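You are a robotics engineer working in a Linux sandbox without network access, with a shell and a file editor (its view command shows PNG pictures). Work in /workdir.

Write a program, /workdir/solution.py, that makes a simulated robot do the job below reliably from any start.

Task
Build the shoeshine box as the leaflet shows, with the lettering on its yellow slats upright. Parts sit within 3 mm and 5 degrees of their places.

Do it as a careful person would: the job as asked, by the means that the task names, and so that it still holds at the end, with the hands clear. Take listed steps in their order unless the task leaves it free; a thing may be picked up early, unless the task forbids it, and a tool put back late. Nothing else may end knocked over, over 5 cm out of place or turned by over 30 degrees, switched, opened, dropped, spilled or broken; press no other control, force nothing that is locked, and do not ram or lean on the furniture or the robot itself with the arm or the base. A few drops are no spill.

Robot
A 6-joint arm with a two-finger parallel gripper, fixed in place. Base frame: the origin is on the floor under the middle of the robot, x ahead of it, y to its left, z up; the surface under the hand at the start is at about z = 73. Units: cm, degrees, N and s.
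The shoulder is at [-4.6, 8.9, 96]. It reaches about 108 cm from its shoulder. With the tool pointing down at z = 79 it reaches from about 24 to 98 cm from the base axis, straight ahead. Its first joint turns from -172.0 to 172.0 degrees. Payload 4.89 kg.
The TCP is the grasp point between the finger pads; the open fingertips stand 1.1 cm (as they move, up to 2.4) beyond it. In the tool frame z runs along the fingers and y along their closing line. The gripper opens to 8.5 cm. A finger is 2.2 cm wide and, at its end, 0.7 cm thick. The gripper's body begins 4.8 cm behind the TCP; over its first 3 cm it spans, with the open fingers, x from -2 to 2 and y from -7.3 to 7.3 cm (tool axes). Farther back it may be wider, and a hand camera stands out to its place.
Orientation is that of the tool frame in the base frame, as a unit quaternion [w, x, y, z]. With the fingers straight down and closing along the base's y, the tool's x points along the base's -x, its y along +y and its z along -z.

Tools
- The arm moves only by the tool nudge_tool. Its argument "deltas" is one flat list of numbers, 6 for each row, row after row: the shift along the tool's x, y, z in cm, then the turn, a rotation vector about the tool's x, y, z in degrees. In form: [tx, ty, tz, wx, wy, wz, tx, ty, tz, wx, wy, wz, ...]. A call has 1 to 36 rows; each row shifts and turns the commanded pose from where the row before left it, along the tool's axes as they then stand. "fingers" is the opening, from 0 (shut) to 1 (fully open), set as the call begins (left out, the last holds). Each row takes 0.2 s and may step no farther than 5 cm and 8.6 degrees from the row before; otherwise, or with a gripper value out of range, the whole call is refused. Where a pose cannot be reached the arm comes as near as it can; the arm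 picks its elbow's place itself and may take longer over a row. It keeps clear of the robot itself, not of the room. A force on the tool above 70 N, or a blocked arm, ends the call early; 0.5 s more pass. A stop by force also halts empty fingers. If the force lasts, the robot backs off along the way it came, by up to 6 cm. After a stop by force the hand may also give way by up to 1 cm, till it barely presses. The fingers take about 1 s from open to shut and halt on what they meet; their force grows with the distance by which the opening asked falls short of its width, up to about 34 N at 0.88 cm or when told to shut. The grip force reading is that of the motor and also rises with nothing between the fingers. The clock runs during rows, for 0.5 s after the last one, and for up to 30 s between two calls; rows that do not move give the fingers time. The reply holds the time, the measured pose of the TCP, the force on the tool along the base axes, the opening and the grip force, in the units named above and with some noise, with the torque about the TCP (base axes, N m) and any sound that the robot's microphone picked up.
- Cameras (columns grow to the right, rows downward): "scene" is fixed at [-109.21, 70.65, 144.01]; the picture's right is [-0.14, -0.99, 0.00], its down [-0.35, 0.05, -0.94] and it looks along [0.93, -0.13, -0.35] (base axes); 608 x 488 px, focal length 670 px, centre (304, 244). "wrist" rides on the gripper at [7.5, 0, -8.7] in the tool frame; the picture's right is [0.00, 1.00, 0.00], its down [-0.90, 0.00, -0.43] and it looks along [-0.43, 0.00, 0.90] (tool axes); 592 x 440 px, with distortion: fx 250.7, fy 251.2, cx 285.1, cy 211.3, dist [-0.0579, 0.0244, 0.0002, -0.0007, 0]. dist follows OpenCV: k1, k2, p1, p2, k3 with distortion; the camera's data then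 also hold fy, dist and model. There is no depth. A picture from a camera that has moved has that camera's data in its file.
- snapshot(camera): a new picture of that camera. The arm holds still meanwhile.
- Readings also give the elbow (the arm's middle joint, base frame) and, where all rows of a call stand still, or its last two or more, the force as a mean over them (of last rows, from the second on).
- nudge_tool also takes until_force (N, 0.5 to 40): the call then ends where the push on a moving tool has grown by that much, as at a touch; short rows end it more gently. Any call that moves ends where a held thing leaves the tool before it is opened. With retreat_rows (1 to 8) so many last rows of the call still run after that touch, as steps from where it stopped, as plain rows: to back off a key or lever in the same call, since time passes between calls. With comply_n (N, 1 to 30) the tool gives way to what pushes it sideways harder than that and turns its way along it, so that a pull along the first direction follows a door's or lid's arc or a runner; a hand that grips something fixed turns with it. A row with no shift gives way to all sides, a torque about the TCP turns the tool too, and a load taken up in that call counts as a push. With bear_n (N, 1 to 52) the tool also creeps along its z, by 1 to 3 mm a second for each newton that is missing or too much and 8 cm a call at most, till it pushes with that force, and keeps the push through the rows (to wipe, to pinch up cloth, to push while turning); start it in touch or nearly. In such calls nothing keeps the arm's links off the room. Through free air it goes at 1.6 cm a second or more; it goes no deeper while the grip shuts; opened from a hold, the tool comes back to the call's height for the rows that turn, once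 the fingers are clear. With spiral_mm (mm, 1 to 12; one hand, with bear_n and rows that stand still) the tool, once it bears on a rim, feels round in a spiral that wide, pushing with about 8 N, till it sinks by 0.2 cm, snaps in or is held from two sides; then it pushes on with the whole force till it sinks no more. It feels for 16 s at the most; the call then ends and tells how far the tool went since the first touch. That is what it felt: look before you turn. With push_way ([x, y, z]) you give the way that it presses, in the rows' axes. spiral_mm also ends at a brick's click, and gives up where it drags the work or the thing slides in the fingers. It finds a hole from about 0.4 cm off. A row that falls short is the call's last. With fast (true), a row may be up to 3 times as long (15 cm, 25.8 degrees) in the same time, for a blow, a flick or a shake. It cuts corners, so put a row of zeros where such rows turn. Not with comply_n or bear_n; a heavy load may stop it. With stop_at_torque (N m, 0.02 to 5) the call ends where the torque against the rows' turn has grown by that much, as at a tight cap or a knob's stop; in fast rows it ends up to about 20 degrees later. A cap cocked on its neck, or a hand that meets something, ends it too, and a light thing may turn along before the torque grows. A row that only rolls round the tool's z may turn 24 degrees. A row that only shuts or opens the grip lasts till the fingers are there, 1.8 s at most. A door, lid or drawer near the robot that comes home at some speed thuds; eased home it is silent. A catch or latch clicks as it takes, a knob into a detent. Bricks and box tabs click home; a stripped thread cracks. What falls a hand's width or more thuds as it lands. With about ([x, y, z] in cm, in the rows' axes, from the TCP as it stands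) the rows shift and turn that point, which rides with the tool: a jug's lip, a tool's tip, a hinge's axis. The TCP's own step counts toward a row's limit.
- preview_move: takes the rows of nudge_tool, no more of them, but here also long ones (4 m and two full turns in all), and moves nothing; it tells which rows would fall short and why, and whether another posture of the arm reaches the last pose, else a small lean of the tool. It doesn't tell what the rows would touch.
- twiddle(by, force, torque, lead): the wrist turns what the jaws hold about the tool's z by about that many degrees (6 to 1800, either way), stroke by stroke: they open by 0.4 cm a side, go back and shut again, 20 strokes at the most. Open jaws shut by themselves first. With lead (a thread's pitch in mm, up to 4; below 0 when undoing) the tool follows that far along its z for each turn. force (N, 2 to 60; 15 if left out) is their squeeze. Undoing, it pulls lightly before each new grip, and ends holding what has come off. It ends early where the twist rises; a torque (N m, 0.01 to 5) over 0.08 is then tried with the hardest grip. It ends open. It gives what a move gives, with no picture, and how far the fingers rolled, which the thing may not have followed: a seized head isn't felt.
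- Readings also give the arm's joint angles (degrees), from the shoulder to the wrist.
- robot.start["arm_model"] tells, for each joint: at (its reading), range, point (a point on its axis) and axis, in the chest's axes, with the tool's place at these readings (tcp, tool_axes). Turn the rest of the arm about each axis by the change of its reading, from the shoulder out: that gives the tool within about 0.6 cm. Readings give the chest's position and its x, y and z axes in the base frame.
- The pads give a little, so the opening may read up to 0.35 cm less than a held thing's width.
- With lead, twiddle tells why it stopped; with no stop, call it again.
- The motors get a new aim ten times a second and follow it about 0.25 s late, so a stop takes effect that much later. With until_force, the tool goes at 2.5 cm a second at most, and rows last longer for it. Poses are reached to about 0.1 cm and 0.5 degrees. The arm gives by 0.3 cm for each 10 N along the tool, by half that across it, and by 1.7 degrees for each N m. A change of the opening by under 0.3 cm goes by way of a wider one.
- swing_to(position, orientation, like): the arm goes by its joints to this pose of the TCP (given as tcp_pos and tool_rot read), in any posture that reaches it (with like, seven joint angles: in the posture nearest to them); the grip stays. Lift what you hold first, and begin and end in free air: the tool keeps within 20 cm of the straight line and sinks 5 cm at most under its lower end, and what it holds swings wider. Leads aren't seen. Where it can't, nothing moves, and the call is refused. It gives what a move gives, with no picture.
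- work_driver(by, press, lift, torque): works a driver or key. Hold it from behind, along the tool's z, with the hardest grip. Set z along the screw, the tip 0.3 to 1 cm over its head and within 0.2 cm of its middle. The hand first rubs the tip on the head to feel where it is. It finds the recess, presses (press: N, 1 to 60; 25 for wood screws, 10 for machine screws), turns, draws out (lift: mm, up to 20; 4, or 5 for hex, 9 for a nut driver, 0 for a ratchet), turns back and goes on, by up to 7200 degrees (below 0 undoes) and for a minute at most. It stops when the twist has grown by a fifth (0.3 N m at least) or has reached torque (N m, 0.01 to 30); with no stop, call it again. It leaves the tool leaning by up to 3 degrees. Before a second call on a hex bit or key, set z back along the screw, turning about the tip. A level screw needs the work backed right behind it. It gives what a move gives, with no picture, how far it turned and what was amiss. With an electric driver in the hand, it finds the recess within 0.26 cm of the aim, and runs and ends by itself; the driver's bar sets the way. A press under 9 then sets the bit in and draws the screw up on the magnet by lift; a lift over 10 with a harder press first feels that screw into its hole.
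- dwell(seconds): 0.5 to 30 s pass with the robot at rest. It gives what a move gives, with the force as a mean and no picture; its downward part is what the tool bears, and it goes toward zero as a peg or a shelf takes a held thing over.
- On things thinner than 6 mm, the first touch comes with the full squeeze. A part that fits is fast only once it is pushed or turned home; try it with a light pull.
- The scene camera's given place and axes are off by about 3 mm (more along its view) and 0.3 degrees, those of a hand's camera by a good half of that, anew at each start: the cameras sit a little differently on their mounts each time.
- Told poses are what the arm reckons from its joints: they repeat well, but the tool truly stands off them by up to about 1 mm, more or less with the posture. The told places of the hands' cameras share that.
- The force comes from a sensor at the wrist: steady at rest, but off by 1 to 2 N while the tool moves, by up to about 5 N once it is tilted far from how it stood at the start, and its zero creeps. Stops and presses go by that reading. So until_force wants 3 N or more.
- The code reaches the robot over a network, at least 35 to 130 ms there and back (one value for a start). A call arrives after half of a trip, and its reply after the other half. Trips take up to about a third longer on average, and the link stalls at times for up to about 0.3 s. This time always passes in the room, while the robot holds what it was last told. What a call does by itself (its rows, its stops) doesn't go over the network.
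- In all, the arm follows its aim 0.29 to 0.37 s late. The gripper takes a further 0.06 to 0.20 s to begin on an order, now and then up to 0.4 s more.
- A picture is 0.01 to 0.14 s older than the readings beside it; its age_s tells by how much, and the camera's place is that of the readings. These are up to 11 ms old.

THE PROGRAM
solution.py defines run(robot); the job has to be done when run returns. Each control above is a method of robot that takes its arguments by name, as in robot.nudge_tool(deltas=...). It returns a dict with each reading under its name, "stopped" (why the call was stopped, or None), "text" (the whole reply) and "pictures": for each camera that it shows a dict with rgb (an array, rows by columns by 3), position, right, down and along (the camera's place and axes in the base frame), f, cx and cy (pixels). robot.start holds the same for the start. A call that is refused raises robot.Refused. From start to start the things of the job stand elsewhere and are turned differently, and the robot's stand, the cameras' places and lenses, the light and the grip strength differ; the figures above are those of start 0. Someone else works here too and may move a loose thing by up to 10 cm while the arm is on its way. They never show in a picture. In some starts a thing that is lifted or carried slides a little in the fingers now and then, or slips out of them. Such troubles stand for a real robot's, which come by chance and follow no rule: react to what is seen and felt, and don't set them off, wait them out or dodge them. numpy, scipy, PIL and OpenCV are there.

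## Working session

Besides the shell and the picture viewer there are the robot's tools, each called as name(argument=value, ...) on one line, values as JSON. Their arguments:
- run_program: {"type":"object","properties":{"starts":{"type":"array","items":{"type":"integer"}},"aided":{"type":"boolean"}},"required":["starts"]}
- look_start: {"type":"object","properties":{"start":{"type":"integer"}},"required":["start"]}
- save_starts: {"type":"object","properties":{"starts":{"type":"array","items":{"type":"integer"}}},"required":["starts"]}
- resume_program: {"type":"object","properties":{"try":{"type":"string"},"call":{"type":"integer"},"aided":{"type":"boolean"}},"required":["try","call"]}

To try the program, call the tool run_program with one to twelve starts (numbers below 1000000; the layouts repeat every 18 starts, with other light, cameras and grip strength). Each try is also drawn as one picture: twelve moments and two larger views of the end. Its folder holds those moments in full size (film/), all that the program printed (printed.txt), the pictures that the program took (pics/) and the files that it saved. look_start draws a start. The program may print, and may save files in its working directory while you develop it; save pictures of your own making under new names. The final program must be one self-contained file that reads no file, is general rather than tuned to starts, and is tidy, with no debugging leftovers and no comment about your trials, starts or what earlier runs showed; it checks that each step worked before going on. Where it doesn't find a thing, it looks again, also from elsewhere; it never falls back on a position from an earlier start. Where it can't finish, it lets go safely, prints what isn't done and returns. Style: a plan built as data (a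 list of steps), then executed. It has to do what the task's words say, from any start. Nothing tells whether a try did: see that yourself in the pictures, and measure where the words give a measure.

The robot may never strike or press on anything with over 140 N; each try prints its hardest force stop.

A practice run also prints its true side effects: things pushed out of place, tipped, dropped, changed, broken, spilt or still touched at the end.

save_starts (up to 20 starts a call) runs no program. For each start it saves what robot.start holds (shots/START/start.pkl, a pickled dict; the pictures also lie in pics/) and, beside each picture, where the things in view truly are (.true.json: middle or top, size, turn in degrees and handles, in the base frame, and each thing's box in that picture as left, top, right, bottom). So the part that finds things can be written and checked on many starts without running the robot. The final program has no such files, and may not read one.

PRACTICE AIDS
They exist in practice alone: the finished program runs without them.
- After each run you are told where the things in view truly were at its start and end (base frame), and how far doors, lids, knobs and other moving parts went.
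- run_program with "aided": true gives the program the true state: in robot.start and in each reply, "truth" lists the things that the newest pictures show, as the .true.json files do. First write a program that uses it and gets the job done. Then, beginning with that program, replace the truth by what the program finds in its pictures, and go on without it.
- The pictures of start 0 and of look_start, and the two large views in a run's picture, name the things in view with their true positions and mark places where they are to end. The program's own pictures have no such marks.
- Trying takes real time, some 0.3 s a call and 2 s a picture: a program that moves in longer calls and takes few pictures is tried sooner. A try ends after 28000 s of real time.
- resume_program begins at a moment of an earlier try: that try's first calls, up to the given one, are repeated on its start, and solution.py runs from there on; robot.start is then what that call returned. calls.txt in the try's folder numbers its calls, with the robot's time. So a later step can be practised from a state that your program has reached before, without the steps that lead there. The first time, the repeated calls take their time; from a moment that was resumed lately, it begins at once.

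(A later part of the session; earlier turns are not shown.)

run_program(starts=[106,107,108,109,110,111,112,113,114,115,116,117])

```text
start 106: the program ran to its end; ended at 867 s after 500 calls; force stops 0; side effects: none; picture: runs/025_start106/film.png
truly, at the start (base frame, cm): floor board middle [44.5, 42.1, 73.8], turned 149.0 degrees; end panel middle [53.5, 23.9, 81.4], turned -45.0 degrees; end panel middle [58.8, 18.6, 81.4], turned -45.0 degrees; yellow slat middle [28.4, 52.9, 74.7], turned 45.0 degrees; notched slat middle [21.4, 61.5, 75.2], turned 46.0 degrees; yellow slat middle [22.9, 59.4, 75.2], turned 45.0 degrees; notched slat middle [16.6, 65.7, 75.2], turned 45.0 degrees; divider middle [65.3, 37.5, 77.6], turned -45.0 degrees; divider middle [68.7, 34.1, 77.6], turned -45.0 degrees; divider middle [72.1, 30.7, 77.6], turned -45.0 degrees; top board middle [7.7, 79.3, 74.6], turned -76.0 degrees; sole tread middle [38.6, 70.6, 74.5], turned -45.0 degrees; heel tread middle [28.5, 80.7, 74.8], turned -45.0 degrees
truly, at the end (base frame, cm): floor board middle [44.5, 42.1, 73.8], turned 150.0 degrees; end panel middle [53.7, 36.8, 81.4], turned 150.0 degrees; end panel middle [35.4, 47.5, 81.4], turned -30.0 degrees; yellow slat middle [47.6, 47.4, 76.3], turned 150.0 degrees; notched slat middle [47.6, 47.3, 79.8], turned 150.0 degrees; yellow slat middle [41.4, 36.9, 76.3], turned 150.0 degrees; notched slat middle [41.5, 37.0, 79.8], turned 149.0 degrees; divider middle [48.8, 39.6, 78.7], turned -31.0 degrees; divider middle [40.2, 44.7, 78.7], turned -31.0 degrees; divider middle [44.5, 42.2, 78.7], turned -31.0 degrees; top board middle [44.6, 42.1, 88.8], turned -30.0 degrees; sole tread middle [38.9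, 45.4, 89.6], turned 149.0 degrees; heel tread middle [50.4, 38.7, 89.9], turned 150.0 degrees; leaflet middle [70.1, 64.0, 86.3], turned -35.0 degrees
second yellow slat: the yellow slat slid in the fingers
there is no clear way
The shoeshine box is built.

start 107: the program ran to its end; ended at 785 s after 457 calls; force stops 0; side effects: none; picture: runs/025_start107/film.png
truly, at the start (base frame, cm): floor board middle [38.8, 41.1, 73.8], turned 31.0 degrees; end panel middle [42.9, 20.4, 81.4], turned -45.0 degrees; end panel middle [48.2, 15.1, 81.4], turned -45.0 degrees; yellow slat middle [19.4, 48.3, 74.7], turned 23.0 degrees; notched slat middle [9.2, 59.0, 75.2], turned 45.0 degrees; yellow slat middle [12.7, 53.1, 75.2], turned 42.0 degrees; notched slat middle [6.0, 62.2, 75.2], turned 45.0 degrees; divider middle [54.7, 33.9, 77.6], turned -45.0 degrees; divider middle [58.1, 30.5, 77.6], turned -45.0 degrees; divider middle [61.5, 27.2, 77.6], turned -45.0 degrees; top board middle [-2.3, 67.2, 75.1], turned -153.0 degrees; sole tread middle [21.7, 69.7, 74.3], turned -66.0 degrees; heel tread middle [16.9, 83.6, 74.5], turned 176.0 degrees
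truly, at the end (base frame, cm): floor board middle [38.8, 41.1, 73.8], turned 31.0 degrees; end panel middle [29.7, 35.6, 81.4], turned 31.0 degrees; end panel middle [47.8, 46.7, 81.4], turned -149.0 degrees; yellow slat middle [41.9, 36.0, 76.3], turned -149.0 degrees; notched slat middle [42.0, 36.0, 79.8], turned -149.0 degrees; yellow slat middle [35.7, 46.3, 76.3], turned 31.0 degrees; notched slat middle [35.7, 46.3, 79.8], turned 31.0 degrees; divider middle [34.6, 38.6, 78.7], turned -148.0 degrees; divider middle [43.2, 43.7, 78.7], turned -148.0 degrees; divider middle [38.9, 41.2, 78.7], turned -148.0 degrees; top board middle [38.8, 41.2, 88.8], turned -149.0 degrees; sole tread middle [44.6, 44.6, 89.6], turned 31.0 degrees; heel tread middle [33.2, 37.7, 89.9], turned 32.0 degrees
The shoeshine box is built.

start 108: the program ran to its end; ended at 1354 s after 731 calls; force stops 0; side effects: none; picture: runs/025_start108/film.png
truly, at the start (base frame, cm): floor board middle [48.4, 39.8, 73.8], turned 125.0 degrees; end panel middle [60.5, 23.9, 81.4], turned -45.0 degrees; end panel middle [65.8, 18.6, 81.4], turned -45.0 degrees; yellow slat middle [35.7, 51.2, 73.4], turned 34.0 degrees; notched slat middle [30.1, 62.9, 75.2], turned 46.0 degrees; yellow slat middle [30.3, 57.0, 75.2], turned 45.0 degrees; notched slat middle [23.7, 65.7, 75.2], turned 45.0 degrees; divider middle [72.4, 37.5, 77.6], turned -45.0 degrees; divider middle [75.8, 34.1, 77.6], turned -45.0 degrees; divider middle [79.2, 30.7, 77.6], turned -45.0 degrees; top board middle [20.3, 73.3, 75.1], turned 45.0 degrees; sole tread middle [49.0, 64.7, 74.3], turned -74.0 degrees; heel tread middle [59.9, 55.9, 74.5], turned -124.0 degrees
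truly, at the end (base frame, cm): floor board middle [49.5, 38.8, 73.8], turned 128.0 degrees; end panel middle [56.0, 30.5, 81.3], turned 128.0 degrees; end panel middle [43.0, 47.2, 81.4], turned -52.0 degrees; yellow slat middle [44.8, 35.1, 76.3], turned -52.0 degrees; notched slat middle [44.8, 35.1, 79.8], turned 128.0 degrees; divider middle [52.7, 34.9, 78.7], turned -52.0 degrees; divider middle [46.5, 42.7, 78.7], turned 128.0 degrees; divider middle [49.6, 38.8, 78.7], turned -52.0 degrees; top board middle [49.5, 38.9, 88.8], turned 128.0 degrees; sole tread middle [45.4, 44.2, 89.6], turned 128.0 degrees; heel tread middle [53.7, 33.6, 89.9], turned 128.0 degrees
first end panel: the yellow slat slipped out of the fingers
first end panel: the fingers missed the yellow slat
first end panel: the fingers missed the yellow slat
sole tread: the sole tread slipped out of the fingers
The shoeshine box is built.

start 109: the program ran to its end; ended at 765 s after 446 calls; force stops 0; side effects: none; picture: runs/025_start109/film.png
truly, at the start (base frame, cm): floor board middle [35.4, 47.4, 73.8], turned 166.0 degrees; end panel middle [46.4, 23.9, 81.4], turned -45.0 degrees; end panel middle [51.7, 18.6, 81.4], turned -45.0 degrees; yellow slat middle [19.1, 56.2, 75.2], turned 45.0 degrees; notched slat middle [12.7, 62.5, 75.2], turned 45.0 degrees; yellow slat middle [15.9, 59.4, 75.2], turned 45.0 degrees; notched slat middle [9.5, 65.7, 75.2], turned 45.0 degrees; divider middle [58.3, 37.5, 77.6], turned -45.0 degrees; divider middle [61.7, 34.1, 77.6], turned -45.0 degrees; divider middle [65.1, 30.7, 77.6], turned -45.0 degrees; top board middle [0.5, 76.5, 74.6], turned 9.0 degrees; sole tread middle [31.4, 78.4, 74.3], turned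 70.0 degrees; heel tread middle [21.7, 85.7, 74.5], turned 168.0 degrees
truly, at the end (base frame, cm): floor board middle [35.3, 47.4, 73.8], turned 166.0 degrees; end panel middle [45.7, 44.9, 81.3], turned 167.0 degrees; end panel middle [25.0, 49.9, 81.3], turned -13.0 degrees; yellow slat middle [36.8, 53.2, 76.3], turned 167.0 degrees; notched slat middle [36.8, 53.2, 79.8], turned 166.0 degrees; notched slat middle [34.0, 41.6, 79.8], turned 166.0 degrees; divider middle [40.3, 46.3, 78.7], turned -14.0 degrees; divider middle [30.5, 48.5, 78.7], turned -13.0 degrees; divider middle [35.4, 47.5, 78.7], turned -14.0 degrees; top board middle [35.3, 47.5, 88.8], turned 167.0 degrees; sole tread middle [28.9, 49.0, 89.6], turned 166.0 degrees; heel tread middle [41.9, 45.9, 89.9], turned 166.0 degrees
The shoeshine box is built.

start 110: the program ran to its end; ended at 895 s after 483 calls; force stops 0; side effects: none; picture: runs/025_start110/film.png
truly, at the start (base frame, cm): floor board middle [42.3, 45.9, 73.8], turned 162.0 degrees; end panel middle [57.0, 27.4, 81.4], turned -45.0 degrees; end panel middle [62.3, 22.1, 81.4], turned -45.0 degrees; yellow slat middle [29.7, 59.7, 75.2], turned 45.0 degrees; notched slat middle [23.3, 66.1, 75.2], turned 45.0 degrees; yellow slat middle [26.5, 62.9, 75.2], turned 45.0 degrees; notched slat middle [20.1, 69.3, 75.2], turned 45.0 degrees; divider middle [68.9, 41.0, 77.6], turned -45.0 degrees; divider middle [72.3, 37.6, 77.6], turned -45.0 degrees; divider middle [75.7, 34.2, 77.6], turned -45.0 degrees; top board middle [8.4, 75.9, 74.7], turned 4.0 degrees; sole tread middle [42.1, 74.1, 74.5], turned -45.0 degrees; heel tread middle [50.0, 66.6, 74.5], turned -119.0 degrees
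truly, at the end (base frame, cm): floor board middle [42.3, 45.9, 73.8], turned 163.0 degrees; end panel middle [52.5, 42.7, 81.4], turned 163.0 degrees; end panel middle [32.2, 49.1, 81.3], turned -17.0 degrees; notched slat middle [44.2, 51.6, 79.8], turned 163.0 degrees; yellow slat middle [40.5, 40.2, 76.3], turned 163.0 degrees; notched slat middle [40.6, 40.2, 79.8], turned 163.0 degrees; divider middle [47.1, 44.3, 78.7], turned -17.0 degrees; divider middle [37.7, 47.3, 78.7], turned -17.0 degrees; divider middle [42.4, 46.0, 78.7], turned -17.0 degrees; top board middle [42.4, 45.9, 88.8], turned 163.0 degrees; sole tread middle [36.1, 47.9, 89.6], turned 163.0 degrees; heel tread middle [48.8, 43.9, 89.9], turned 163.0 degrees
second yellow slat: the yellow slat slipped out of the fingers
The shoeshine box is built.

start 111: the program ran to its end; ended at 854 s after 479 calls; force stops 0; side effects: none; picture: runs/025_start111/film.png
truly, at the start (base frame, cm): floor board middle [45.5, 50.9, 73.8], turned 176.0 degrees; end panel middle [60.5, 31.0, 81.4], turned -45.0 degrees; end panel middle [65.8, 25.7, 81.4], turned -45.0 degrees; yellow slat middle [33.2, 63.3, 75.2], turned 45.0 degrees; notched slat middle [26.8, 69.6, 75.2], turned 45.0 degrees; yellow slat middle [29.0, 65.5, 75.2], turned 45.0 degrees; notched slat middle [23.7, 72.8, 75.2], turned 45.0 degrees; divider middle [72.4, 44.5, 77.6], turned -45.0 degrees; divider middle [75.8, 41.2, 77.6], turned -45.0 degrees; divider middle [79.2, 37.8, 77.6], turned -45.0 degrees; top board middle [13.2, 82.5, 74.4], turned 36.0 degrees; sole tread middle [48.7, 78.4, 74.2], turned 136.0 degrees; heel tread middle [39.1, 93.6, 74.5], turned -91.0 degrees
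truly, at the end (base frame, cm): floor board middle [45.5, 50.9, 73.8], turned 176.0 degrees; end panel middle [56.1, 50.3, 81.3], turned 176.0 degrees; end panel middle [35.0, 51.6, 81.3], turned -4.0 degrees; yellow slat middle [46.0, 57.0, 76.3], turned -4.0 degrees; notched slat middle [46.0, 56.9, 79.8], turned 176.0 degrees; notched slat middle [45.2, 45.0, 79.8], turned -4.0 degrees; divider middle [50.6, 50.6, 78.7], turned -4.0 degrees; divider middle [40.6, 51.3, 78.7], turned -4.0 degrees; divider middle [45.6, 50.9, 78.7], turned -4.0 degrees; top board middle [45.6, 50.9, 88.8], turned 176.0 degrees; sole tread middle [39.0, 51.3, 89.6], turned 176.0 degrees; heel tread middle [52.4, 50.5, 89.9], turned 176.0 degrees
The shoeshine box is built.

start 112: the program ran to its end; ended at 787 s after 459 calls; force stops 0; side effects: none; picture: runs/025_start112/film.png
truly, at the start (base frame, cm): floor board middle [33.1, 36.0, 73.8], turned 39.0 degrees; end panel middle [42.9, 20.4, 81.4], turned -45.0 degrees; end panel middle [48.2, 15.1, 81.4], turned -45.0 degrees; yellow slat middle [20.4, 46.7, 74.7], turned 49.0 degrees; notched slat middle [8.9, 58.7, 75.2], turned 45.0 degrees; yellow slat middle [12.4, 52.5, 75.2], turned 49.0 degrees; notched slat middle [5.9, 65.8, 74.7], turned 43.0 degrees; divider middle [54.7, 33.9, 77.6], turned -45.0 degrees; divider middle [58.1, 30.5, 77.6], turned -45.0 degrees; divider middle [61.5, 27.2, 77.6], turned -45.0 degrees; top board middle [2.6, 69.8, 75.1], turned 45.0 degrees; sole tread middle [43.3, 52.7, 74.2], turned -46.0 degrees; heel tread middle [16.1, 82.9, 74.6], turned 111.0 degrees; leaflet middle [59.6, 61.2, 86.3], turned -45.0 degrees
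truly, at the end (base frame, cm): floor board middle [33.1, 36.0, 73.8], turned 39.0 degrees; end panel middle [24.8, 29.3, 81.4], turned 39.0 degrees; end panel middle [41.3, 42.7, 81.3], turned -141.0 degrees; yellow slat middle [36.9, 31.3, 76.3], turned 39.0 degrees; notched slat middle [36.9, 31.3, 79.8], turned 39.0 degrees; yellow slat middle [29.4, 40.7, 76.3], turned -141.0 degrees; notched slat middle [29.3, 40.7, 79.8], turned -141.0 degrees; divider middle [29.2, 32.9, 78.7], turned -141.0 degrees; divider middle [36.9, 39.2, 78.7], turned -141.0 degrees; divider middle [33.1, 36.0, 78.7], turned -141.0 degrees; top board middle [33.1, 36.1, 88.8], turned -141.0 degrees; sole tread middle [38.3, 40.3, 89.6], turned 40.0 degrees; heel tread middle [27.9, 31.9, 89.9], turned 40.0 degrees; leaflet middle [59.6, 61.2, 86.3], turned -45.0 degrees
The shoeshine box is built.

start 113: the program ran to its end; ended at 945 s after 513 calls; force stops 0; side effects: none; picture: runs/025_start113/film.png
truly, at the start (base frame, cm): floor board middle [55.8, 45.3, 73.8], turned 54.0 degrees; end panel middle [60.5, 23.9, 81.4], turned -45.0 degrees; end panel middle [65.8, 18.6, 81.4], turned -45.0 degrees; yellow slat middle [34.2, 49.8, 74.7], turned 31.0 degrees; notched slat middle [26.8, 62.5, 75.2], turned 45.0 degrees; yellow slat middle [30.0, 62.4, 75.2], turned 45.0 degrees; notched slat middle [20.5, 67.2, 74.7], turned 45.0 degrees; divider middle [72.4, 37.5, 77.6], turned -45.0 degrees; divider middle [75.8, 34.1, 77.6], turned -45.0 degrees; divider middle [79.2, 30.7, 77.6], turned -45.0 degrees; top board middle [13.4, 75.2, 73.7], turned -135.0 degrees; sole tread middle [49.7, 70.6, 74.2], turned 142.0 degrees; heel tread middle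 [33.3, 85.4, 74.5], turned 20.0 degrees
truly, at the end (base frame, cm): floor board middle [55.9, 45.3, 73.8], turned 55.0 degrees; end panel middle [49.7, 36.7, 81.4], turned 55.0 degrees; end panel middle [62.0, 54.0, 81.4], turned -125.0 degrees; notched slat middle [60.8, 41.9, 79.8], turned -125.0 degrees; yellow slat middle [51.0, 48.8, 76.3], turned 54.0 degrees; notched slat middle [51.0, 48.9, 79.8], turned 55.0 degrees; divider middle [52.9, 41.4, 78.7], turned -125.0 degrees; divider middle [58.9, 49.5, 78.7], turned -125.0 degrees; divider middle [55.9, 45.5, 78.7], turned -125.0 degrees; top board middle [55.8, 45.4, 88.8], turned -125.0 degrees; sole tread middle [59.6, 50.8, 89.6], turned 54.0 degrees; heel tread middle [51.9, 40.0, 89.9], turned 54.0 degrees
top board: the fingers missed the top board
The shoeshine box is built.

start 114: the program ran to its end; ended at 909 s after 511 calls; force stops 0; side effects: none; picture: runs/025_start114/film.png
truly, at the start (base frame, cm): floor board middle [46.4, 33.0, 73.8], turned -33.0 degrees; end panel middle [60.5, 16.8, 81.4], turned -45.0 degrees; end panel middle [65.8, 11.5, 81.4], turned -45.0 degrees; yellow slat middle [34.5, 45.0, 73.4], turned 47.0 degrees; notched slat middle [25.5, 56.6, 75.2], turned 46.0 degrees; yellow slat middle [31.6, 51.3, 75.2], turned 44.0 degrees; notched slat middle [23.7, 58.7, 75.2], turned 45.0 degrees; divider middle [72.4, 30.4, 77.6], turned -45.0 degrees; divider middle [75.8, 27.0, 77.6], turned -45.0 degrees; divider middle [79.2, 23.6, 77.6], turned -45.0 degrees; top board middle [13.5, 70.7, 74.5], turned 161.0 degrees; sole tread middle [40.8, 82.2, 74.2], turned -50.0 degrees; heel tread middle [55.7, 71.6, 74.5], turned -164.0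 degrees
truly, at the end (base frame, cm): floor board middle [46.4, 33.1, 73.8], turned -32.0 degrees; end panel middle [55.4, 27.4, 81.4], turned 148.0 degrees; end panel middle [37.5, 38.8, 81.4], turned -32.0 degrees; yellow slat middle [49.7, 38.2, 76.3], turned 147.0 degrees; notched slat middle [49.7, 38.2, 79.8], turned -32.0 degrees; yellow slat middle [43.2, 28.0, 76.3], turned 147.0 degrees; notched slat middle [43.2, 28.0, 79.8], turned 148.0 degrees; divider middle [50.7, 30.5, 78.7], turned -32.0 degrees; divider middle [42.3, 35.9, 78.7], turned -32.0 degrees; divider middle [46.3, 33.0, 78.7], turned -33.0 degrees; top board middle [46.5, 33.1, 88.8], turned 147.0 degrees; sole tread middle [41.0, 36.7, 89.6], turned 147.0 degrees; heel tread middle [52.1, 29.6, 89.9], turned 148.0 degrees
second notched slat: the notched slat slipped out of the fingers
second divider: things have shifted about the divider
The shoeshine box is built.

start 115: the program ran to its end; ended at 985 s after 533 calls; force stops 0; side effects: none; picture: runs/025_start115/film.png
truly, at the start (base frame, cm): floor board middle [29.4, 41.0, 73.8], turned 145.0 degrees; end panel middle [46.4, 23.9, 81.4], turned -45.0 degrees; end panel middle [51.7, 18.6, 81.4], turned -45.0 degrees; yellow slat middle [19.1, 56.2, 75.2], turned 45.0 degrees; notched slat middle [12.7, 62.5, 75.2], turned 45.0 degrees; yellow slat middle [15.9, 59.4, 75.2], turned 45.0 degrees; notched slat middle [5.9, 67.0, 74.2], turned 44.0 degrees; divider middle [58.3, 37.5, 77.6], turned -45.0 degrees; divider middle [61.7, 34.1, 77.6], turned -45.0 degrees; divider middle [65.1, 30.7, 77.6], turned -45.0 degrees; top board middle [6.1, 73.4, 75.1], turned 44.0 degrees; sole tread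 middle [40.0, 58.6, 74.2], turned -67.0 degrees; heel tread middle [28.8, 88.3, 74.5], turned -42.0 degrees
truly, at the end (base frame, cm): floor board middle [29.4, 41.0, 73.8], turned 145.0 degrees; end panel middle [38.2, 35.0, 81.4], turned 145.0 degrees; end panel middle [20.8, 47.1, 81.3], turned -35.0 degrees; yellow slat middle [32.9, 46.0, 76.3], turned 145.0 degrees; notched slat middle [32.9, 46.0, 79.8], turned 145.0 degrees; yellow slat middle [26.0, 36.2, 76.3], turned 145.0 degrees; notched slat middle [26.0, 36.1, 79.8], turned 145.0 degrees; divider middle [33.7, 38.3, 78.7], turned -35.0 degrees; divider middle [25.5, 44.0, 78.7], turned 145.0 degrees; divider middle [29.6, 41.1, 78.7], turned -35.0 degrees; top board middle [29.5, 41.1, 88.8], turned 145.0 degrees; sole tread middle [24.1, 44.8, 89.6], turned 145.0 degrees; heel tread middle [35.1, 37.2, 89.9], turned 145.0 degrees
first end panel: the fingers missed the notched slat
sole tread: the sole tread slipped out of the fingers
The shoeshine box is built.

start 116: the program ran to its end; ended at 876 s after 484 calls; force stops 0; side effects: none; picture: runs/025_start116/film.png
truly, at the start (base frame, cm): floor board middle [43.7, 49.0, 73.8], turned 142.0 degrees; end panel middle [49.9, 27.4, 81.4], turned -45.0 degrees; end panel middle [55.2, 22.1, 81.4], turned -45.0 degrees; yellow slat middle [28.6, 58.8, 73.4], turned 57.0 degrees; notched slat middle [15.9, 63.0, 75.2], turned 45.0 degrees; yellow slat middle [19.4, 62.9, 75.2], turned 45.0 degrees; notched slat middle [9.1, 70.0, 74.7], turned 41.0 degrees; divider middle [61.8, 41.0, 77.6], turned -45.0 degrees; divider middle [65.2, 37.6, 77.6], turned -45.0 degrees; divider middle [68.6, 34.2, 77.6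], turned -45.0 degrees; top board middle [3.0, 81.3, 73.7], turned 34.0 degrees; sole tread middle [35.0, 74.1, 74.5], turned -45.0 degrees; heel tread middle [40.4, 87.1, 74.5], turned 26.0 degrees
truly, at the end (base frame, cm): floor board middle [43.7, 49.0, 73.8], turned 142.0 degrees; end panel middle [52.2, 42.5, 81.4], turned 142.0 degrees; end panel middle [35.4, 55.5, 81.4], turned -38.0 degrees; yellow slat middle [40.1, 44.2, 76.3], turned 142.0 degrees; notched slat middle [40.1, 44.2, 79.8], turned 142.0 degrees; divider middle [47.8, 45.9, 78.7], turned -38.0 degrees; divider middle [40.0, 52.1, 78.7], turned 142.0 degrees; divider middle [43.9, 49.0, 78.7], turned -38.0 degrees; top board middle [43.8, 49.0, 88.8], turned 142.0 degrees; sole tread middle [38.6, 53.0, 89.6], turned 143.0 degrees; heel tread middle [49.1, 44.8, 89.9], turned 142.0 degrees
The shoeshine box is built.

start 117: the program ran to its end; ended at 965 s after 510 calls; force stops 0; side effects: none; picture: runs/025_start117/film.png
truly, at the start (base frame, cm): floor board middle [42.1, 45.9, 73.8], turned 113.0 degrees; end panel middle [53.5, 31.0, 81.4], turned -45.0 degrees; end panel middle [58.8, 25.7, 81.4], turned -45.0 degrees; yellow slat middle [31.7, 62.4, 73.4], turned 50.0 degrees; notched slat middle [19.8, 69.6, 75.2], turned 45.0 degrees; yellow slat middle [25.3, 66.2, 75.2], turned 44.0 degrees; notched slat middle [16.6, 72.8, 75.2], turned 45.0 degrees; divider middle [65.3, 44.5, 77.6], turned -45.0 degrees; divider middle [68.7, 41.2, 77.6], turned -45.0 degrees; divider middle [72.1, 37.8, 77.6], turned -45.0 degrees; top board middle [5.0, 79.7, 74.4], turned 80.0 degrees; sole tread middle [38.6, 77.7, 74.5], turned -45.0 degrees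; heel tread middle [34.2, 90.9, 74.5], turned -178.0 degrees
truly, at the end (base frame, cm): floor board middle [41.9, 45.9, 73.8], turned 113.0 degrees; end panel middle [46.0, 36.1, 81.3], turned 113.0 degrees; end panel middle [37.8, 55.6, 81.4], turned -67.0 degrees; notched slat middle [47.5, 48.2, 79.8], turned 113.0 degrees; yellow slat middle [36.4, 43.6, 76.3], turned 113.0 degrees; notched slat middle [36.3, 43.5, 79.8], turned 113.0 degrees; divider middle [43.8, 41.3, 78.7], turned -67.0 degrees; divider middle [40.1, 50.5, 78.7], turned -67.0 degrees; divider middle [41.8, 45.9, 78.7], turned -67.0 degrees; top board middle [41.9, 45.9, 88.8], turned 113.0 degrees; sole tread middle [39.3, 51.9, 89.6], turned 113.0 degrees; heel tread middle [44.5, 39.7, 89.9], turned 113.0 degrees
The shoeshine box is built.
```

```bash
cd /workdir && ls && ls runs | tail -30 && wc -l src/*.py && cat dev/check.py && cat dev/end023.txt | head -5
```

```text
data
dev
old
pics
runs
shots
solution.py
src
start0
v
021_start90
021_start91
021_start92
021_start93
022_start91
023_start100
023_start101
023_start102
023_start103
023_start104
023_start105
023_start94
023_start95
023_start96
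023_start97
023_start98
023_start99
024_start91
025_start106
025_start107
025_start108
025_start109
025_start110
025_start111
025_start112
025_start113
025_start114
025_start115
025_start116
025_start117
   100 src/a_base.py
   202 src/b_shapes.py
   400 src/c_vision.py
   182 src/d_scene.py
   141 src/e_arm.py
   271 src/f_room.py
   374 src/g_plan.py
   105 src/h_hand.py
   275 src/i_eyes.py
   265 src/j_work.py
  2315 total
# check.py FILE: each line "RUN fx fy fyaw | kind x y z yaw; ..." -> errors against the seats, and a montage of the lettering
import sys, glob, json, os, numpy as np, cv2
from PIL import Image
SEAT={'P':[(s*10.6,0,81.35) for s in (-1,1)],'Y':[(0,s*6.05,76.35) for s in (-1,1)],'N':[(0,s*6.05,79.85) for s in (-1,1)],
      'D':[(x,0,78.7) for x in (-5,0,5)],'T':[(0,0,88.8)],'S':[(s*6.65,0,89.6) for s in (-1,1)],'H':[(s*6.7,0,89.9) for s in (-1,1)]}
rows=[]
for line in open(sys.argv[1]):
    if not line.strip(): continue
    head,*rest=line.split('|'); run,fx,fy,fa=head.split(); fx,fy,fa=map(float,(fx,fy,fa))
    c,s=np.cos(np.radians(fa)),np.sin(np.radians(fa)); R=np.array([[c,-s,0],[s,c,0],[0,0,1]]); o=np.array([fx,fy,0])
    out=[]
    for item in rest[0].split(';') if rest else []:
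        k,*v=item.split(); v=np.array(v,float); p=(v[:3]-o)@R
        e=min((p-q for q in SEAT[k]),key=np.linalg.norm); a=abs((v[3]-fa+90)%180-90)
        out.append((np.linalg.norm(e),a,k,e.round(2)))
    if out:
        w=max(out,key=lambda t:t[0]); print(run,len(out),'parts; worst',round(w[0],2),w[2],w[3],'worst turn',max(t[1] for t in out),'>0.2:',[(t[2],t[3].tolist()) for t in out if t[0]>0.2])
    files=sorted(glob.glob(f'/workdir/runs/{run}/pics/*_wrist.png'),key=lambda f:int(os.path.basename(f).split('_')[0]))[-4:]
    tiles=[]
    for side in (-1,1):
        u,v=np.meshgrid(np.linspace(-11,11,440),np.linspace(82,74.2,156))
        P=np.stack([-side*u,np.full_like(u,side*6.47),v],-1)@R.T+o; best=None
        for f in files+sorted(glob.glob(f'/workdir/runs/{run}/pics/*_scene.png'),key=lambda f:int(os.path.basename(f).split('_')[0]))[-1:]:
            J=json.load(open(f[:-3]+'json')); A=np.array([J['right'],J['down'],J['along']]); d=np.array(J['position'])-P[110,220]
            facing=side*(d@R)[1]/np.linalg.norm(d)**2*J['f']
            K=np.array([[J['f'],0,J['cx']-.5],[0,J.get('fy',J['f']),J['cy']-.5],[0,0,1]])
            px=cv2.projectPoints(((P-J['position'])@A.T).reshape(-1,3),np.zeros(3),np.zeros(3),K,np.array(J.get('dist',[0.]*5),float))[0].reshape(156,440,2).astype(np.float32)
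            im=cv2.remap(cv2.imread(f),px[...,0],px[...,1],cv2.INTER_CUBIC)
            score=facing*(im[80:150].astype(float)[...,1]-im[80:150,:,0]>25).mean()
            if best is None or score>best[0]: best=(score,im)
        im=np.uint8(np.clip(best[1]*(200/np.percentile(best[1],97)),0,255)); tiles.append(im)
    t=np.hstack(tiles); cv2.putText(t,run,(4,16),0,0.55,(255,255,255),2); rows.append(t)
rows+= [np.zeros_like(rows[0])]*(len(rows)%2); n=len(rows)//2
cv2.imwrite('/workdir/v/letters.png',cv2.resize(np.hstack([np.vstack(rows[:n]),np.vstack(rows[n:])]),None,fx=.8,fy=.8,interpolation=cv2.INTER_AREA))
023_start94 33.1 36.0 39|P 24.9 29.4 81.4 39;P 41.3 42.7 81.4 -141;N 36.9 31.4 79.8 39;Y 29.3 40.8 76.3 -141;N 29.3 40.8 79.8 -141;D 29.2 32.9 78.7 -141;D 37.0 39.3 78.7 -141;D 33.1 36.1 78.7 -141;T 33.1 36.1 88.8 -141;S 38.3 40.3 89.6 39;H 27.9 31.9 89.9 40
023_start95 55.9 45.3 54.5|P 49.8 36.6 81.4 54;P 62.1 53.9 81.4 -126;Y 60.9 41.8 76.3 55;N 60.9 41.8 79.8 55;Y 51.1 48.8 76.3 -125;N 51.1 48.8 79.8 54;D 53.2 41.2 78.7 -125;D 59.0 49.3 78.7 -125;D 55.9 45.4 78.7 -125;T 55.9 45.3 88.8 -126;S 59.8 50.6 89.6 54;H 52.0 39.8 89.9 55
023_start96 46.4 33.1 -32.5|P 55.4 27.4 81.3 148;P 37.5 38.8 81.3 -33;Y 43.3 28.0 76.3 -32;N 43.3 28.0 79.8 148;D 50.7 30.4 78.7 -32;D 42.2 35.8 78.7 -32;D 46.5 33.1 78.7 -32;T 46.6 33.1 88.8 148;S 41.0 36.6 89.6 148;H 52.3 29.5 89.9 148
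023_start97 29.4 41.1 145|P 38.1 35.0 81.4 145;P 20.6 47.1 81.3 -35;Y 25.9 36.2 76.3 145;N 25.9 36.1 79.8 145;D 33.4 38.3 78.7 -35;D 25.3 44.1 78.7 145;D 29.4 41.2 78.7 -34;T 29.4 41.0 88.8 145;S 23.9 44.8 89.6 145;H 34.9 37.2 89.9 145
023_start98 43.7 49.1 142|P 52.1 42.6 81.4 142;P 35.3 55.6 81.4 -38;N 47.4 53.9 79.8 142;Y 40.1 44.4 76.3 -38;N 40.0 44.3 79.8 142;D 47.7 46.0 78.7 -38;D 39.9 52.3 78.7 142;D 43.8 49.2 78.7 -38;T 43.8 49.1 88.8 142;S 38.6 53.2 89.6 143;H 49.1 45.0 89.9 142
```

```bash
cd /workdir && for s in 106 108 113 114 115; do echo == $s; cat runs/025_*$s*/printed.txt 2>/dev/null | tail -15; done; ls runs/ | grep 025
```

```text
== 106
second yellow slat: the yellow slat slid in the fingers
there is no clear way
The shoeshine box is built.
== 108
first end panel: the yellow slat slipped out of the fingers
first end panel: the fingers missed the yellow slat
first end panel: the fingers missed the yellow slat
sole tread: the sole tread slipped out of the fingers
The shoeshine box is built.
== 113
top board: the fingers missed the top board
The shoeshine box is built.
== 114
second notched slat: the notched slat slipped out of the fingers
second divider: things have shifted about the divider
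The shoeshine box is built.
== 115
first end panel: the fingers missed the notched slat
sole tread: the sole tread slipped out of the fingers
The shoeshine box is built.
025_start106
025_start107
025_start108
025_start109
025_start110
025_start111
025_start112
025_start113
025_start114
025_start115
025_start116
025_start117
```

```bash
cd /workdir && cat src/a_base.py src/b_shapes.py
```

```text
"""Builds the shoeshine box of the leaflet. Lengths are in cm, poses are 4 x 4 matrices."""
import copy
import functools
import itertools
from dataclasses import dataclass, replace

import cv2
import numpy as np
from numpy.linalg import inv
from scipy import ndimage
from scipy.spatial import ConvexHull
from scipy.spatial.transform import Rotation

TABLE = 73.0
LOW, HIGH, CELL = np.array([-30.0, -15.0]), np.array([110.0, 110.0]), 0.5  # the mapped area and its grain
X, Y, Z = np.eye(3)


class Trouble(Exception):
    """An action did not work out."""


def note(*words):
    print(*words, flush=True)


# ---------------------------------------------------------------- poses

def pose(position=(0, 0, 0), rotation=None):
    T = np.eye(4)
    T[:3, 3] = position
    if rotation is not None:
        T[:3, :3] = rotation
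    return T


def matrix(rotvec):
    return cv2.Rodrigues(np.array(rotvec, float))[0]


def rotvec(R):
    return Rotation.from_matrix(R[:3, :3]).as_rotvec()


def shift(x=0.0, y=0.0, z=0.0):
    return pose((x, y, z))


def turn(axis, degrees):
    return pose(rotation=matrix(np.asarray(axis) * np.radians(degrees)))


def apply(T, points):
    return np.asarray(points) @ T[:3, :3].T + T[:3, 3]


def raised(T, height):
    return shift(z=height) @ T


def unit(v):
    return v / (np.linalg.norm(v, axis=-1, keepdims=True) + 1e-12)


def wrap(degrees):
    return (degrees + 180.0) % 360.0 - 180.0


def heading(v):
    return float(np.degrees(np.arctan2(v[1], v[0])))


def gap(A, B):
    """Distance and angle between two poses."""
    return np.linalg.norm(A[:3, 3] - B[:3, 3]), np.degrees(np.linalg.norm(rotvec(inv(A) @ B)))


def lean_and_yaw(R):
    """Splits a rotation into a lean (rotation vector) that follows a turn about the vertical."""
    axis = np.cross(Z, R[:3, 2])
    lean = unit(axis) * np.arctan2(np.linalg.norm(axis), R[2, 2])
    return lean, heading(matrix(-lean) @ R[:3, 0])


def tilt(T):
    """Angle between a pose's z axis and the vertical, either way up."""
    return float(np.degrees(np.arccos(min(1.0, abs(T[2, 2])))))


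def slant(tool):
    """How far the fingers point away from straight down."""
    return float(np.degrees(np.arccos(np.clip(-tool[2, 2], -1, 1))))


DOWN = turn(Y, 180)


def hand_pose(position, yaw, lean=(0, 0, 0)):
    """Fingers down, with the hand camera looking toward the heading yaw."""
    return pose(position, matrix(lean)) @ turn(Z, yaw) @ DOWN


# ---------------------------------------------------------------- shapes

class Shape:
    """A union of convex solids, each given as (corners, colour), sampled along its edges and faces."""

    def __init__(self, name, solids, circles=(), flips=(), spacing=0.4):
        self.name = name
        self.flips = [np.eye(4)] + [turn(axis, 180) for axis in flips]
        self.hulls = [ConvexHull(np.array(corners, float)) for corners, _ in solids]
        self.colours = [colour for _, colour in solids]
        self.solids = [hull.points[hull.vertices] for hull in self.hulls]
        planes = [np.unique(hull.equations.round(5), axis=0) for hull in self.hulls]
        most = max(map(len, planes))
        self.planes = np.array([np.resize(p, (most, 4)) for p in planes], np.float32)
        self.corners = np.vstack(self.solids)
        self.middle, self.half = (self.corners.min(0) + self.corners.max(0)) / 2, np.ptp(self.corners, axis=0) / 2
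        self.radius = np.linalg.norm(self.corners - self.middle, axis=1).max()
        self.sample_edges(circles, spacing)
        self.sample_faces(1.5 * spacing)
        points = np.vstack([self.corners, self.edge, self.skin[::3]])
        self.probes = points[np.unique(np.floor(points / (1.3 * spacing)), axis=0, return_index=True)[1]]
        self.probes = np.unique(np.vstack([self.corners, self.probes]), axis=0)

    def distance(self, points):
        """How far points lie outside the shape; below zero inside."""
        points = np.asarray(points, np.float32)
        return (self.planes[..., :3] @ points.T + self.planes[..., 3:]).max(1).min(0)

    def upmost(self, T):
        """Of the poses that look the same as this one, the one that is most nearly upright."""
        return max((T @ flip for flip in self.flips), key=lambda T: round(T[2, 2], 1))

    def nearest(self, points, limit):
        """The least distance of any of the points, up to a limit."""
        points = points[(np.abs(points - self.middle) < self.half + limit).all(1)]
        return min(limit, self.distance(points).min()) if len(points) else limit

    def hit(self, origin, rays):
        """For each ray, the multiple of its length at which it enters the shape."""
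        result = np.full(len(rays), np.inf)
        near = np.linalg.norm(np.cross(unit(rays), self.middle - origin), axis=1) < self.radius
        if near.any():
            rate = self.planes[..., :3] @ rays[near].T.astype(np.float32)
            rate[np.abs(rate) < 1e-7] = 1e-7
            t = -(self.planes[..., :3] @ origin.astype(np.float32) + self.planes[..., 3])[..., None] / rate
            enter, leave = np.where(rate < 0, t, -np.inf).max(1), np.where(rate > 0, t, np.inf).min(1)
            result[near] = np.where((enter < leave) & (enter > 0), enter, np.inf).min(0)
        return result

    def sample_edges(self, circles, spacing):
        rows = []
        for hull, colour in zip(self.hulls, self.colours):
            for i, face in enumerate(hull.simplices):
                for k, j in enumerate(hull.neighbors[i]):
                    n1, n2 = hull.equations[i, :3], hull.equations[j, :3]
                    if i < j and n1 @ n2 < 0.999:
                        a, b = hull.points[np.delete(face, k)]
                        count = int(round(np.linalg.norm(b - a) / spacing))
                        rows += [[*a + (b - a) * (s + 0.5) / count, *unit(b - a), *n1, *n2, colour]
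                                 for s in range(count)]
        rows = np.array(rows)
        point, n1, n2 = rows[:, :3], rows[:, 6:9], rows[:, 9:12]
        bare = [self.distance(point + 0.03 * a - 0.01 * unit(b - a * (a * b).sum(1)[:, None])) > 0
                for a, b in ((n1, n2), (n2, n1))]
        rows = [*rows[bare[0] & bare[1]]]
        for centre, radius, up in circles:
            for angle in np.arange(12) * np.pi / 6:
                out = np.array([np.cos(angle), np.sin(angle), 0])
                rows.append([*centre + radius * out, *np.cross(Z, out), *up * Z, *-out, self.colours[0]])
        rows = np.array(rows)
        self.edge, self.edge_way = rows[:, :3], rows[:, 3:6]
        self.edge_normals, self.edge_colour = rows[:, 6:12].reshape(-1, 2, 3), rows[:, 12].astype(int)

    def sample_faces(self, spacing):
        rows, rng = [], np.random.default_rng(0)
        for hull, colour in zip(self.hulls, self.colours):
            for face, plane in zip(hull.simplices, hull.equations):
                a, b, c = hull.points[face]
                count = np.linalg.norm(np.cross(b - a, c - a)) / 2 / spacing ** 2
                rows += [[*p, *plane[:3], colour]
                         for p in rng.dirichlet([1, 1, 1], int(count + rng.random())) @ [a, b, c]]
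        rows = np.array(rows)
        rows = rng.permutation(rows[self.distance(rows[:, :3] + 0.03 * rows[:, 3:6]) > 0])
        self.skin, self.skin_normal, self.skin_colour = rows[:, :3], rows[:, 3:6], rows[:, 6].astype(int)


def block(xs, ys, zs):
    return np.array(list(itertools.product(xs, ys, zs)), float)


def both(half):
    return -half, half


def either(*values):
    return tuple(sign * value for value in values for sign in (1, -1)[:1 + bool(value)])


def mirrored(outline):
    return list(outline) + [(a, -b) for a, b in outline]


def slab(outline, zs):
    return [(x, y, z) for x, y in outline for z in zs]


def bevelled(xs, ys, root, tip, bevel=0.13, length=0.2):
    """A block that narrows at its tip."""
    inset = np.array([bevel, -bevel])
    neck = tip - np.sign(tip - root) * length
    return np.vstack([block(xs, ys, (root, neck)), block(xs + inset, ys + inset, [tip])])


def slotted_board(half_x, half_y, half_z, half_slot):
    zs = both(half_z)
    solids = [block(both(SLOT_X - 0.65), both(half_slot), zs)]
    for s in (-1, 1):
        solids.append(block(both(half_x), (s * half_slot, s * half_y), zs))
        solids.append(block((s * (SLOT_X + 0.65), s * half_x), both(half_slot), zs))
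    return [(solid, BROWN) for solid in solids]


def end_panel():
    gable = [(x, s * y, z) for x in both(0.6) for s in (-1, 1) for y, z in ((7.4, 0), (7.4, 7.5), (2.8, 13.5))]
    ribs = [bevelled((0.6, 1.4), (y - 0.45, y + 0.45), 0, 7.3) for y in (-6.95, -5.15, 5.15, 6.95)]
    tenons = [bevelled(both(0.6), both(3.0), 0, -1.3), bevelled(both(0.6), both(1.5), 13.5, 14.8, 0.18, 0.28)]
    return [(gable, BLUE)] + [(solid, TAN) for solid in tenons + ribs]


def notched_slat():
    teeth = [(-10.35, -5.35), (-4.65, -0.35), (0.35, 4.65), (5.35, 10.35)]
    bar = bevelled(both(10.35), both(0.4), 0.55, -1.75)
    return [(bar, RED)] + [(bevelled(xs, both(0.4), 0.55, 1.75), RED) for xs in teeth]


def tread(outline, height, pegs):
    outline = np.array(mirrored(outline))
    rubber = outline * (1 - 0.24 / outline.max(0))
    ring = [(np.cos(a), np.sin(a)) for a in np.arange(8) * np.pi / 4]
    peg = np.array(slab(0.4 * np.array(ring), (0, -0.85)) + slab(0.27 * np.array(ring), [-1.1]))
    solids = [(slab(outline, (0, height)), TAN), (slab(rubber, (height, height + 0.3)), DARK)]
    return solids + [(peg + x * X, TAN) for x in pegs]


BLUE, RED, YELLOW, BROWN, TAN, PAPER, DARK = range(7)
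SLOT_X, GROOVE_Y, NOTCH_X, HOLES_X = 11.0, 6.05, 5.0, (4.0, 7.6)

FLOOR = Shape("floor board", slotted_board(13.5, 8.2, 0.8, 3.05), flips=(Z,))
PANEL = Shape("end panel", end_panel())
SLAT = Shape("yellow slat", [(bevelled(both(10.35), both(0.4), 1.75, -1.75), YELLOW)], flips=(Z,))
NOTCHED = Shape("notched slat", notched_slat(), flips=(Z,))
DIVIDER = Shape("divider", [(bevelled(both(0.3), both(5.4), 5.85, 0, 0.1, 0.15), TAN),
                            (block(both(0.3), both(6.9), (5.85, 8.2)), TAN)], flips=(Z,))
TOP = Shape("top board", slotted_board(12.8, 2.8, 0.7, 1.55), flips=(X, Y, Z),
            circles=[(np.array([s * x, 0, 0.7 * up]), 0.45, up) for x in HOLES_X for s in (-1, 1) for up in (-1, 1)])
SOLE = Shape("sole tread", tread([(-5.35, 1.9), (-5.05, 2.25), (-0.35, 2.85), (3.6, 2.25), (4.5, 1.85),
                                  (5.15, 1.1), (5.35, 0.4)], 1.0, (-2.67, 0.93)), spacing=0.25)
HEEL = Shape("heel tread", tread([(-3.7, 1.3), (-3.5, 1.95), (-3.0, 2.4), (-2.3, 2.55), (3.35, 2.35),
                                  (3.7, 2.0)], 1.6, (-0.9, 2.7)), spacing=0.25)
LEAFLET = Shape("leaflet", [([(x, y, z) for x in both(21.0) for y, z in ((0, 0), (12.3, 26.5), (19.3, 0))], PAPER)],
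                spacing=1.2)
LETTERING = ("  ######  ###  ###   ######  ######       ######  ###  ###  ##  ###  ###  ###### ",
             " ###  ##  ###  ###  ###  ##  ###         ###  ##  ###  ###  ##  #### ###  ###    ",
             "  ###     ########  ##   ##  ###          ####    ########  ##  ########  ###    ",
             "    ###   ########  ##   ##  #####          ####  ########  ##  ########  #####  ",
             "     #### ###  ###  ##   ##  ###              ### ###  ###  ##  ########  ###    ",
             " ###  ### ###  ###  ###  ##  ###         ###  ### ###  ###  ##  ### ####  ###    ",
             "  ######  ###  ###   #####   ######       ######  ###  ###  ##  ###  ###  ###### ")


def fingertip(width):
    """How far the fingertips stand beyond the TCP at this opening."""
    return -3.27 + np.sqrt(5.715 ** 2 - (width / 2 - 0.48) ** 2)


def hand_shape(width):
    """The gripper at an opening, with its camera, in the tool frame."""
    return hand_at(round(min(max(float(width), 0.0), 8.5), 1))


@functools.cache
def hand_at(width):
    def link(half_x, *joints):
        return [(x, y + 0.6 * dy, z + 0.6 * dz) for x in both(half_x) for y, z in joints
                for dy, dz in ((1, 0), (0.7, 0.7), (0, 1), (-0.7, 0.7), (-1, 0), (0, -1), (0.7, -0.7))]

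    tip, w = fingertip(width), width / 2
    elbow = 5.6 + 0.9 * np.sqrt(width / 8.5), -6.3 - 2.3 * width / 8.5
    finger = [block(both(1.1), (w, w + 0.65), (tip - 3.75, tip)),
              block(both(0.8), (w + 0.6, w + 1.3), (tip - 4.0, tip - 0.65)),
              link(1.35, (w + 0.75, tip - 4.3), (w + 2.4, tip - 4.9)),
              link(1.95, (w + 0.75, tip - 4.9), (1.27, -7.5)),
              link(1.35, (w + 2.4, tip - 4.9), elbow, (3.5, -9.5))]
    ring = [(3.8 * np.cos(a), 3.8 * np.sin(a)) for a in np.arange(12) * np.pi / 6]
    solids = [np.multiply(solid, (1, s, 1)) for s in both(1) for solid in finger]
    solids += [np.vstack([block(both(1.5), both(2.2), [-4.85]), block(both(1.5), both(4.2), (-8.2, -10.2))]),
               slab(ring, (-10.2, -19.0)), block((-5.5, -3.3), both(1.3), (-12.0, -8.2)),
               [(x, y, z) for y in both(1.3) for x, z in ((6.35, -9.4), (8.75, -8.3), (9.75, -10.5), (7.4, -11.6))],
               [(x, y, z) for y in both(0.6) for x, z in ((3.7, -12.6), (3.7, -11.6), (6.8, -10.3), (7.2, -11.1))]]
    return Shape("hand", [(solid, DARK) for solid in solids], spacing=0.8)
```

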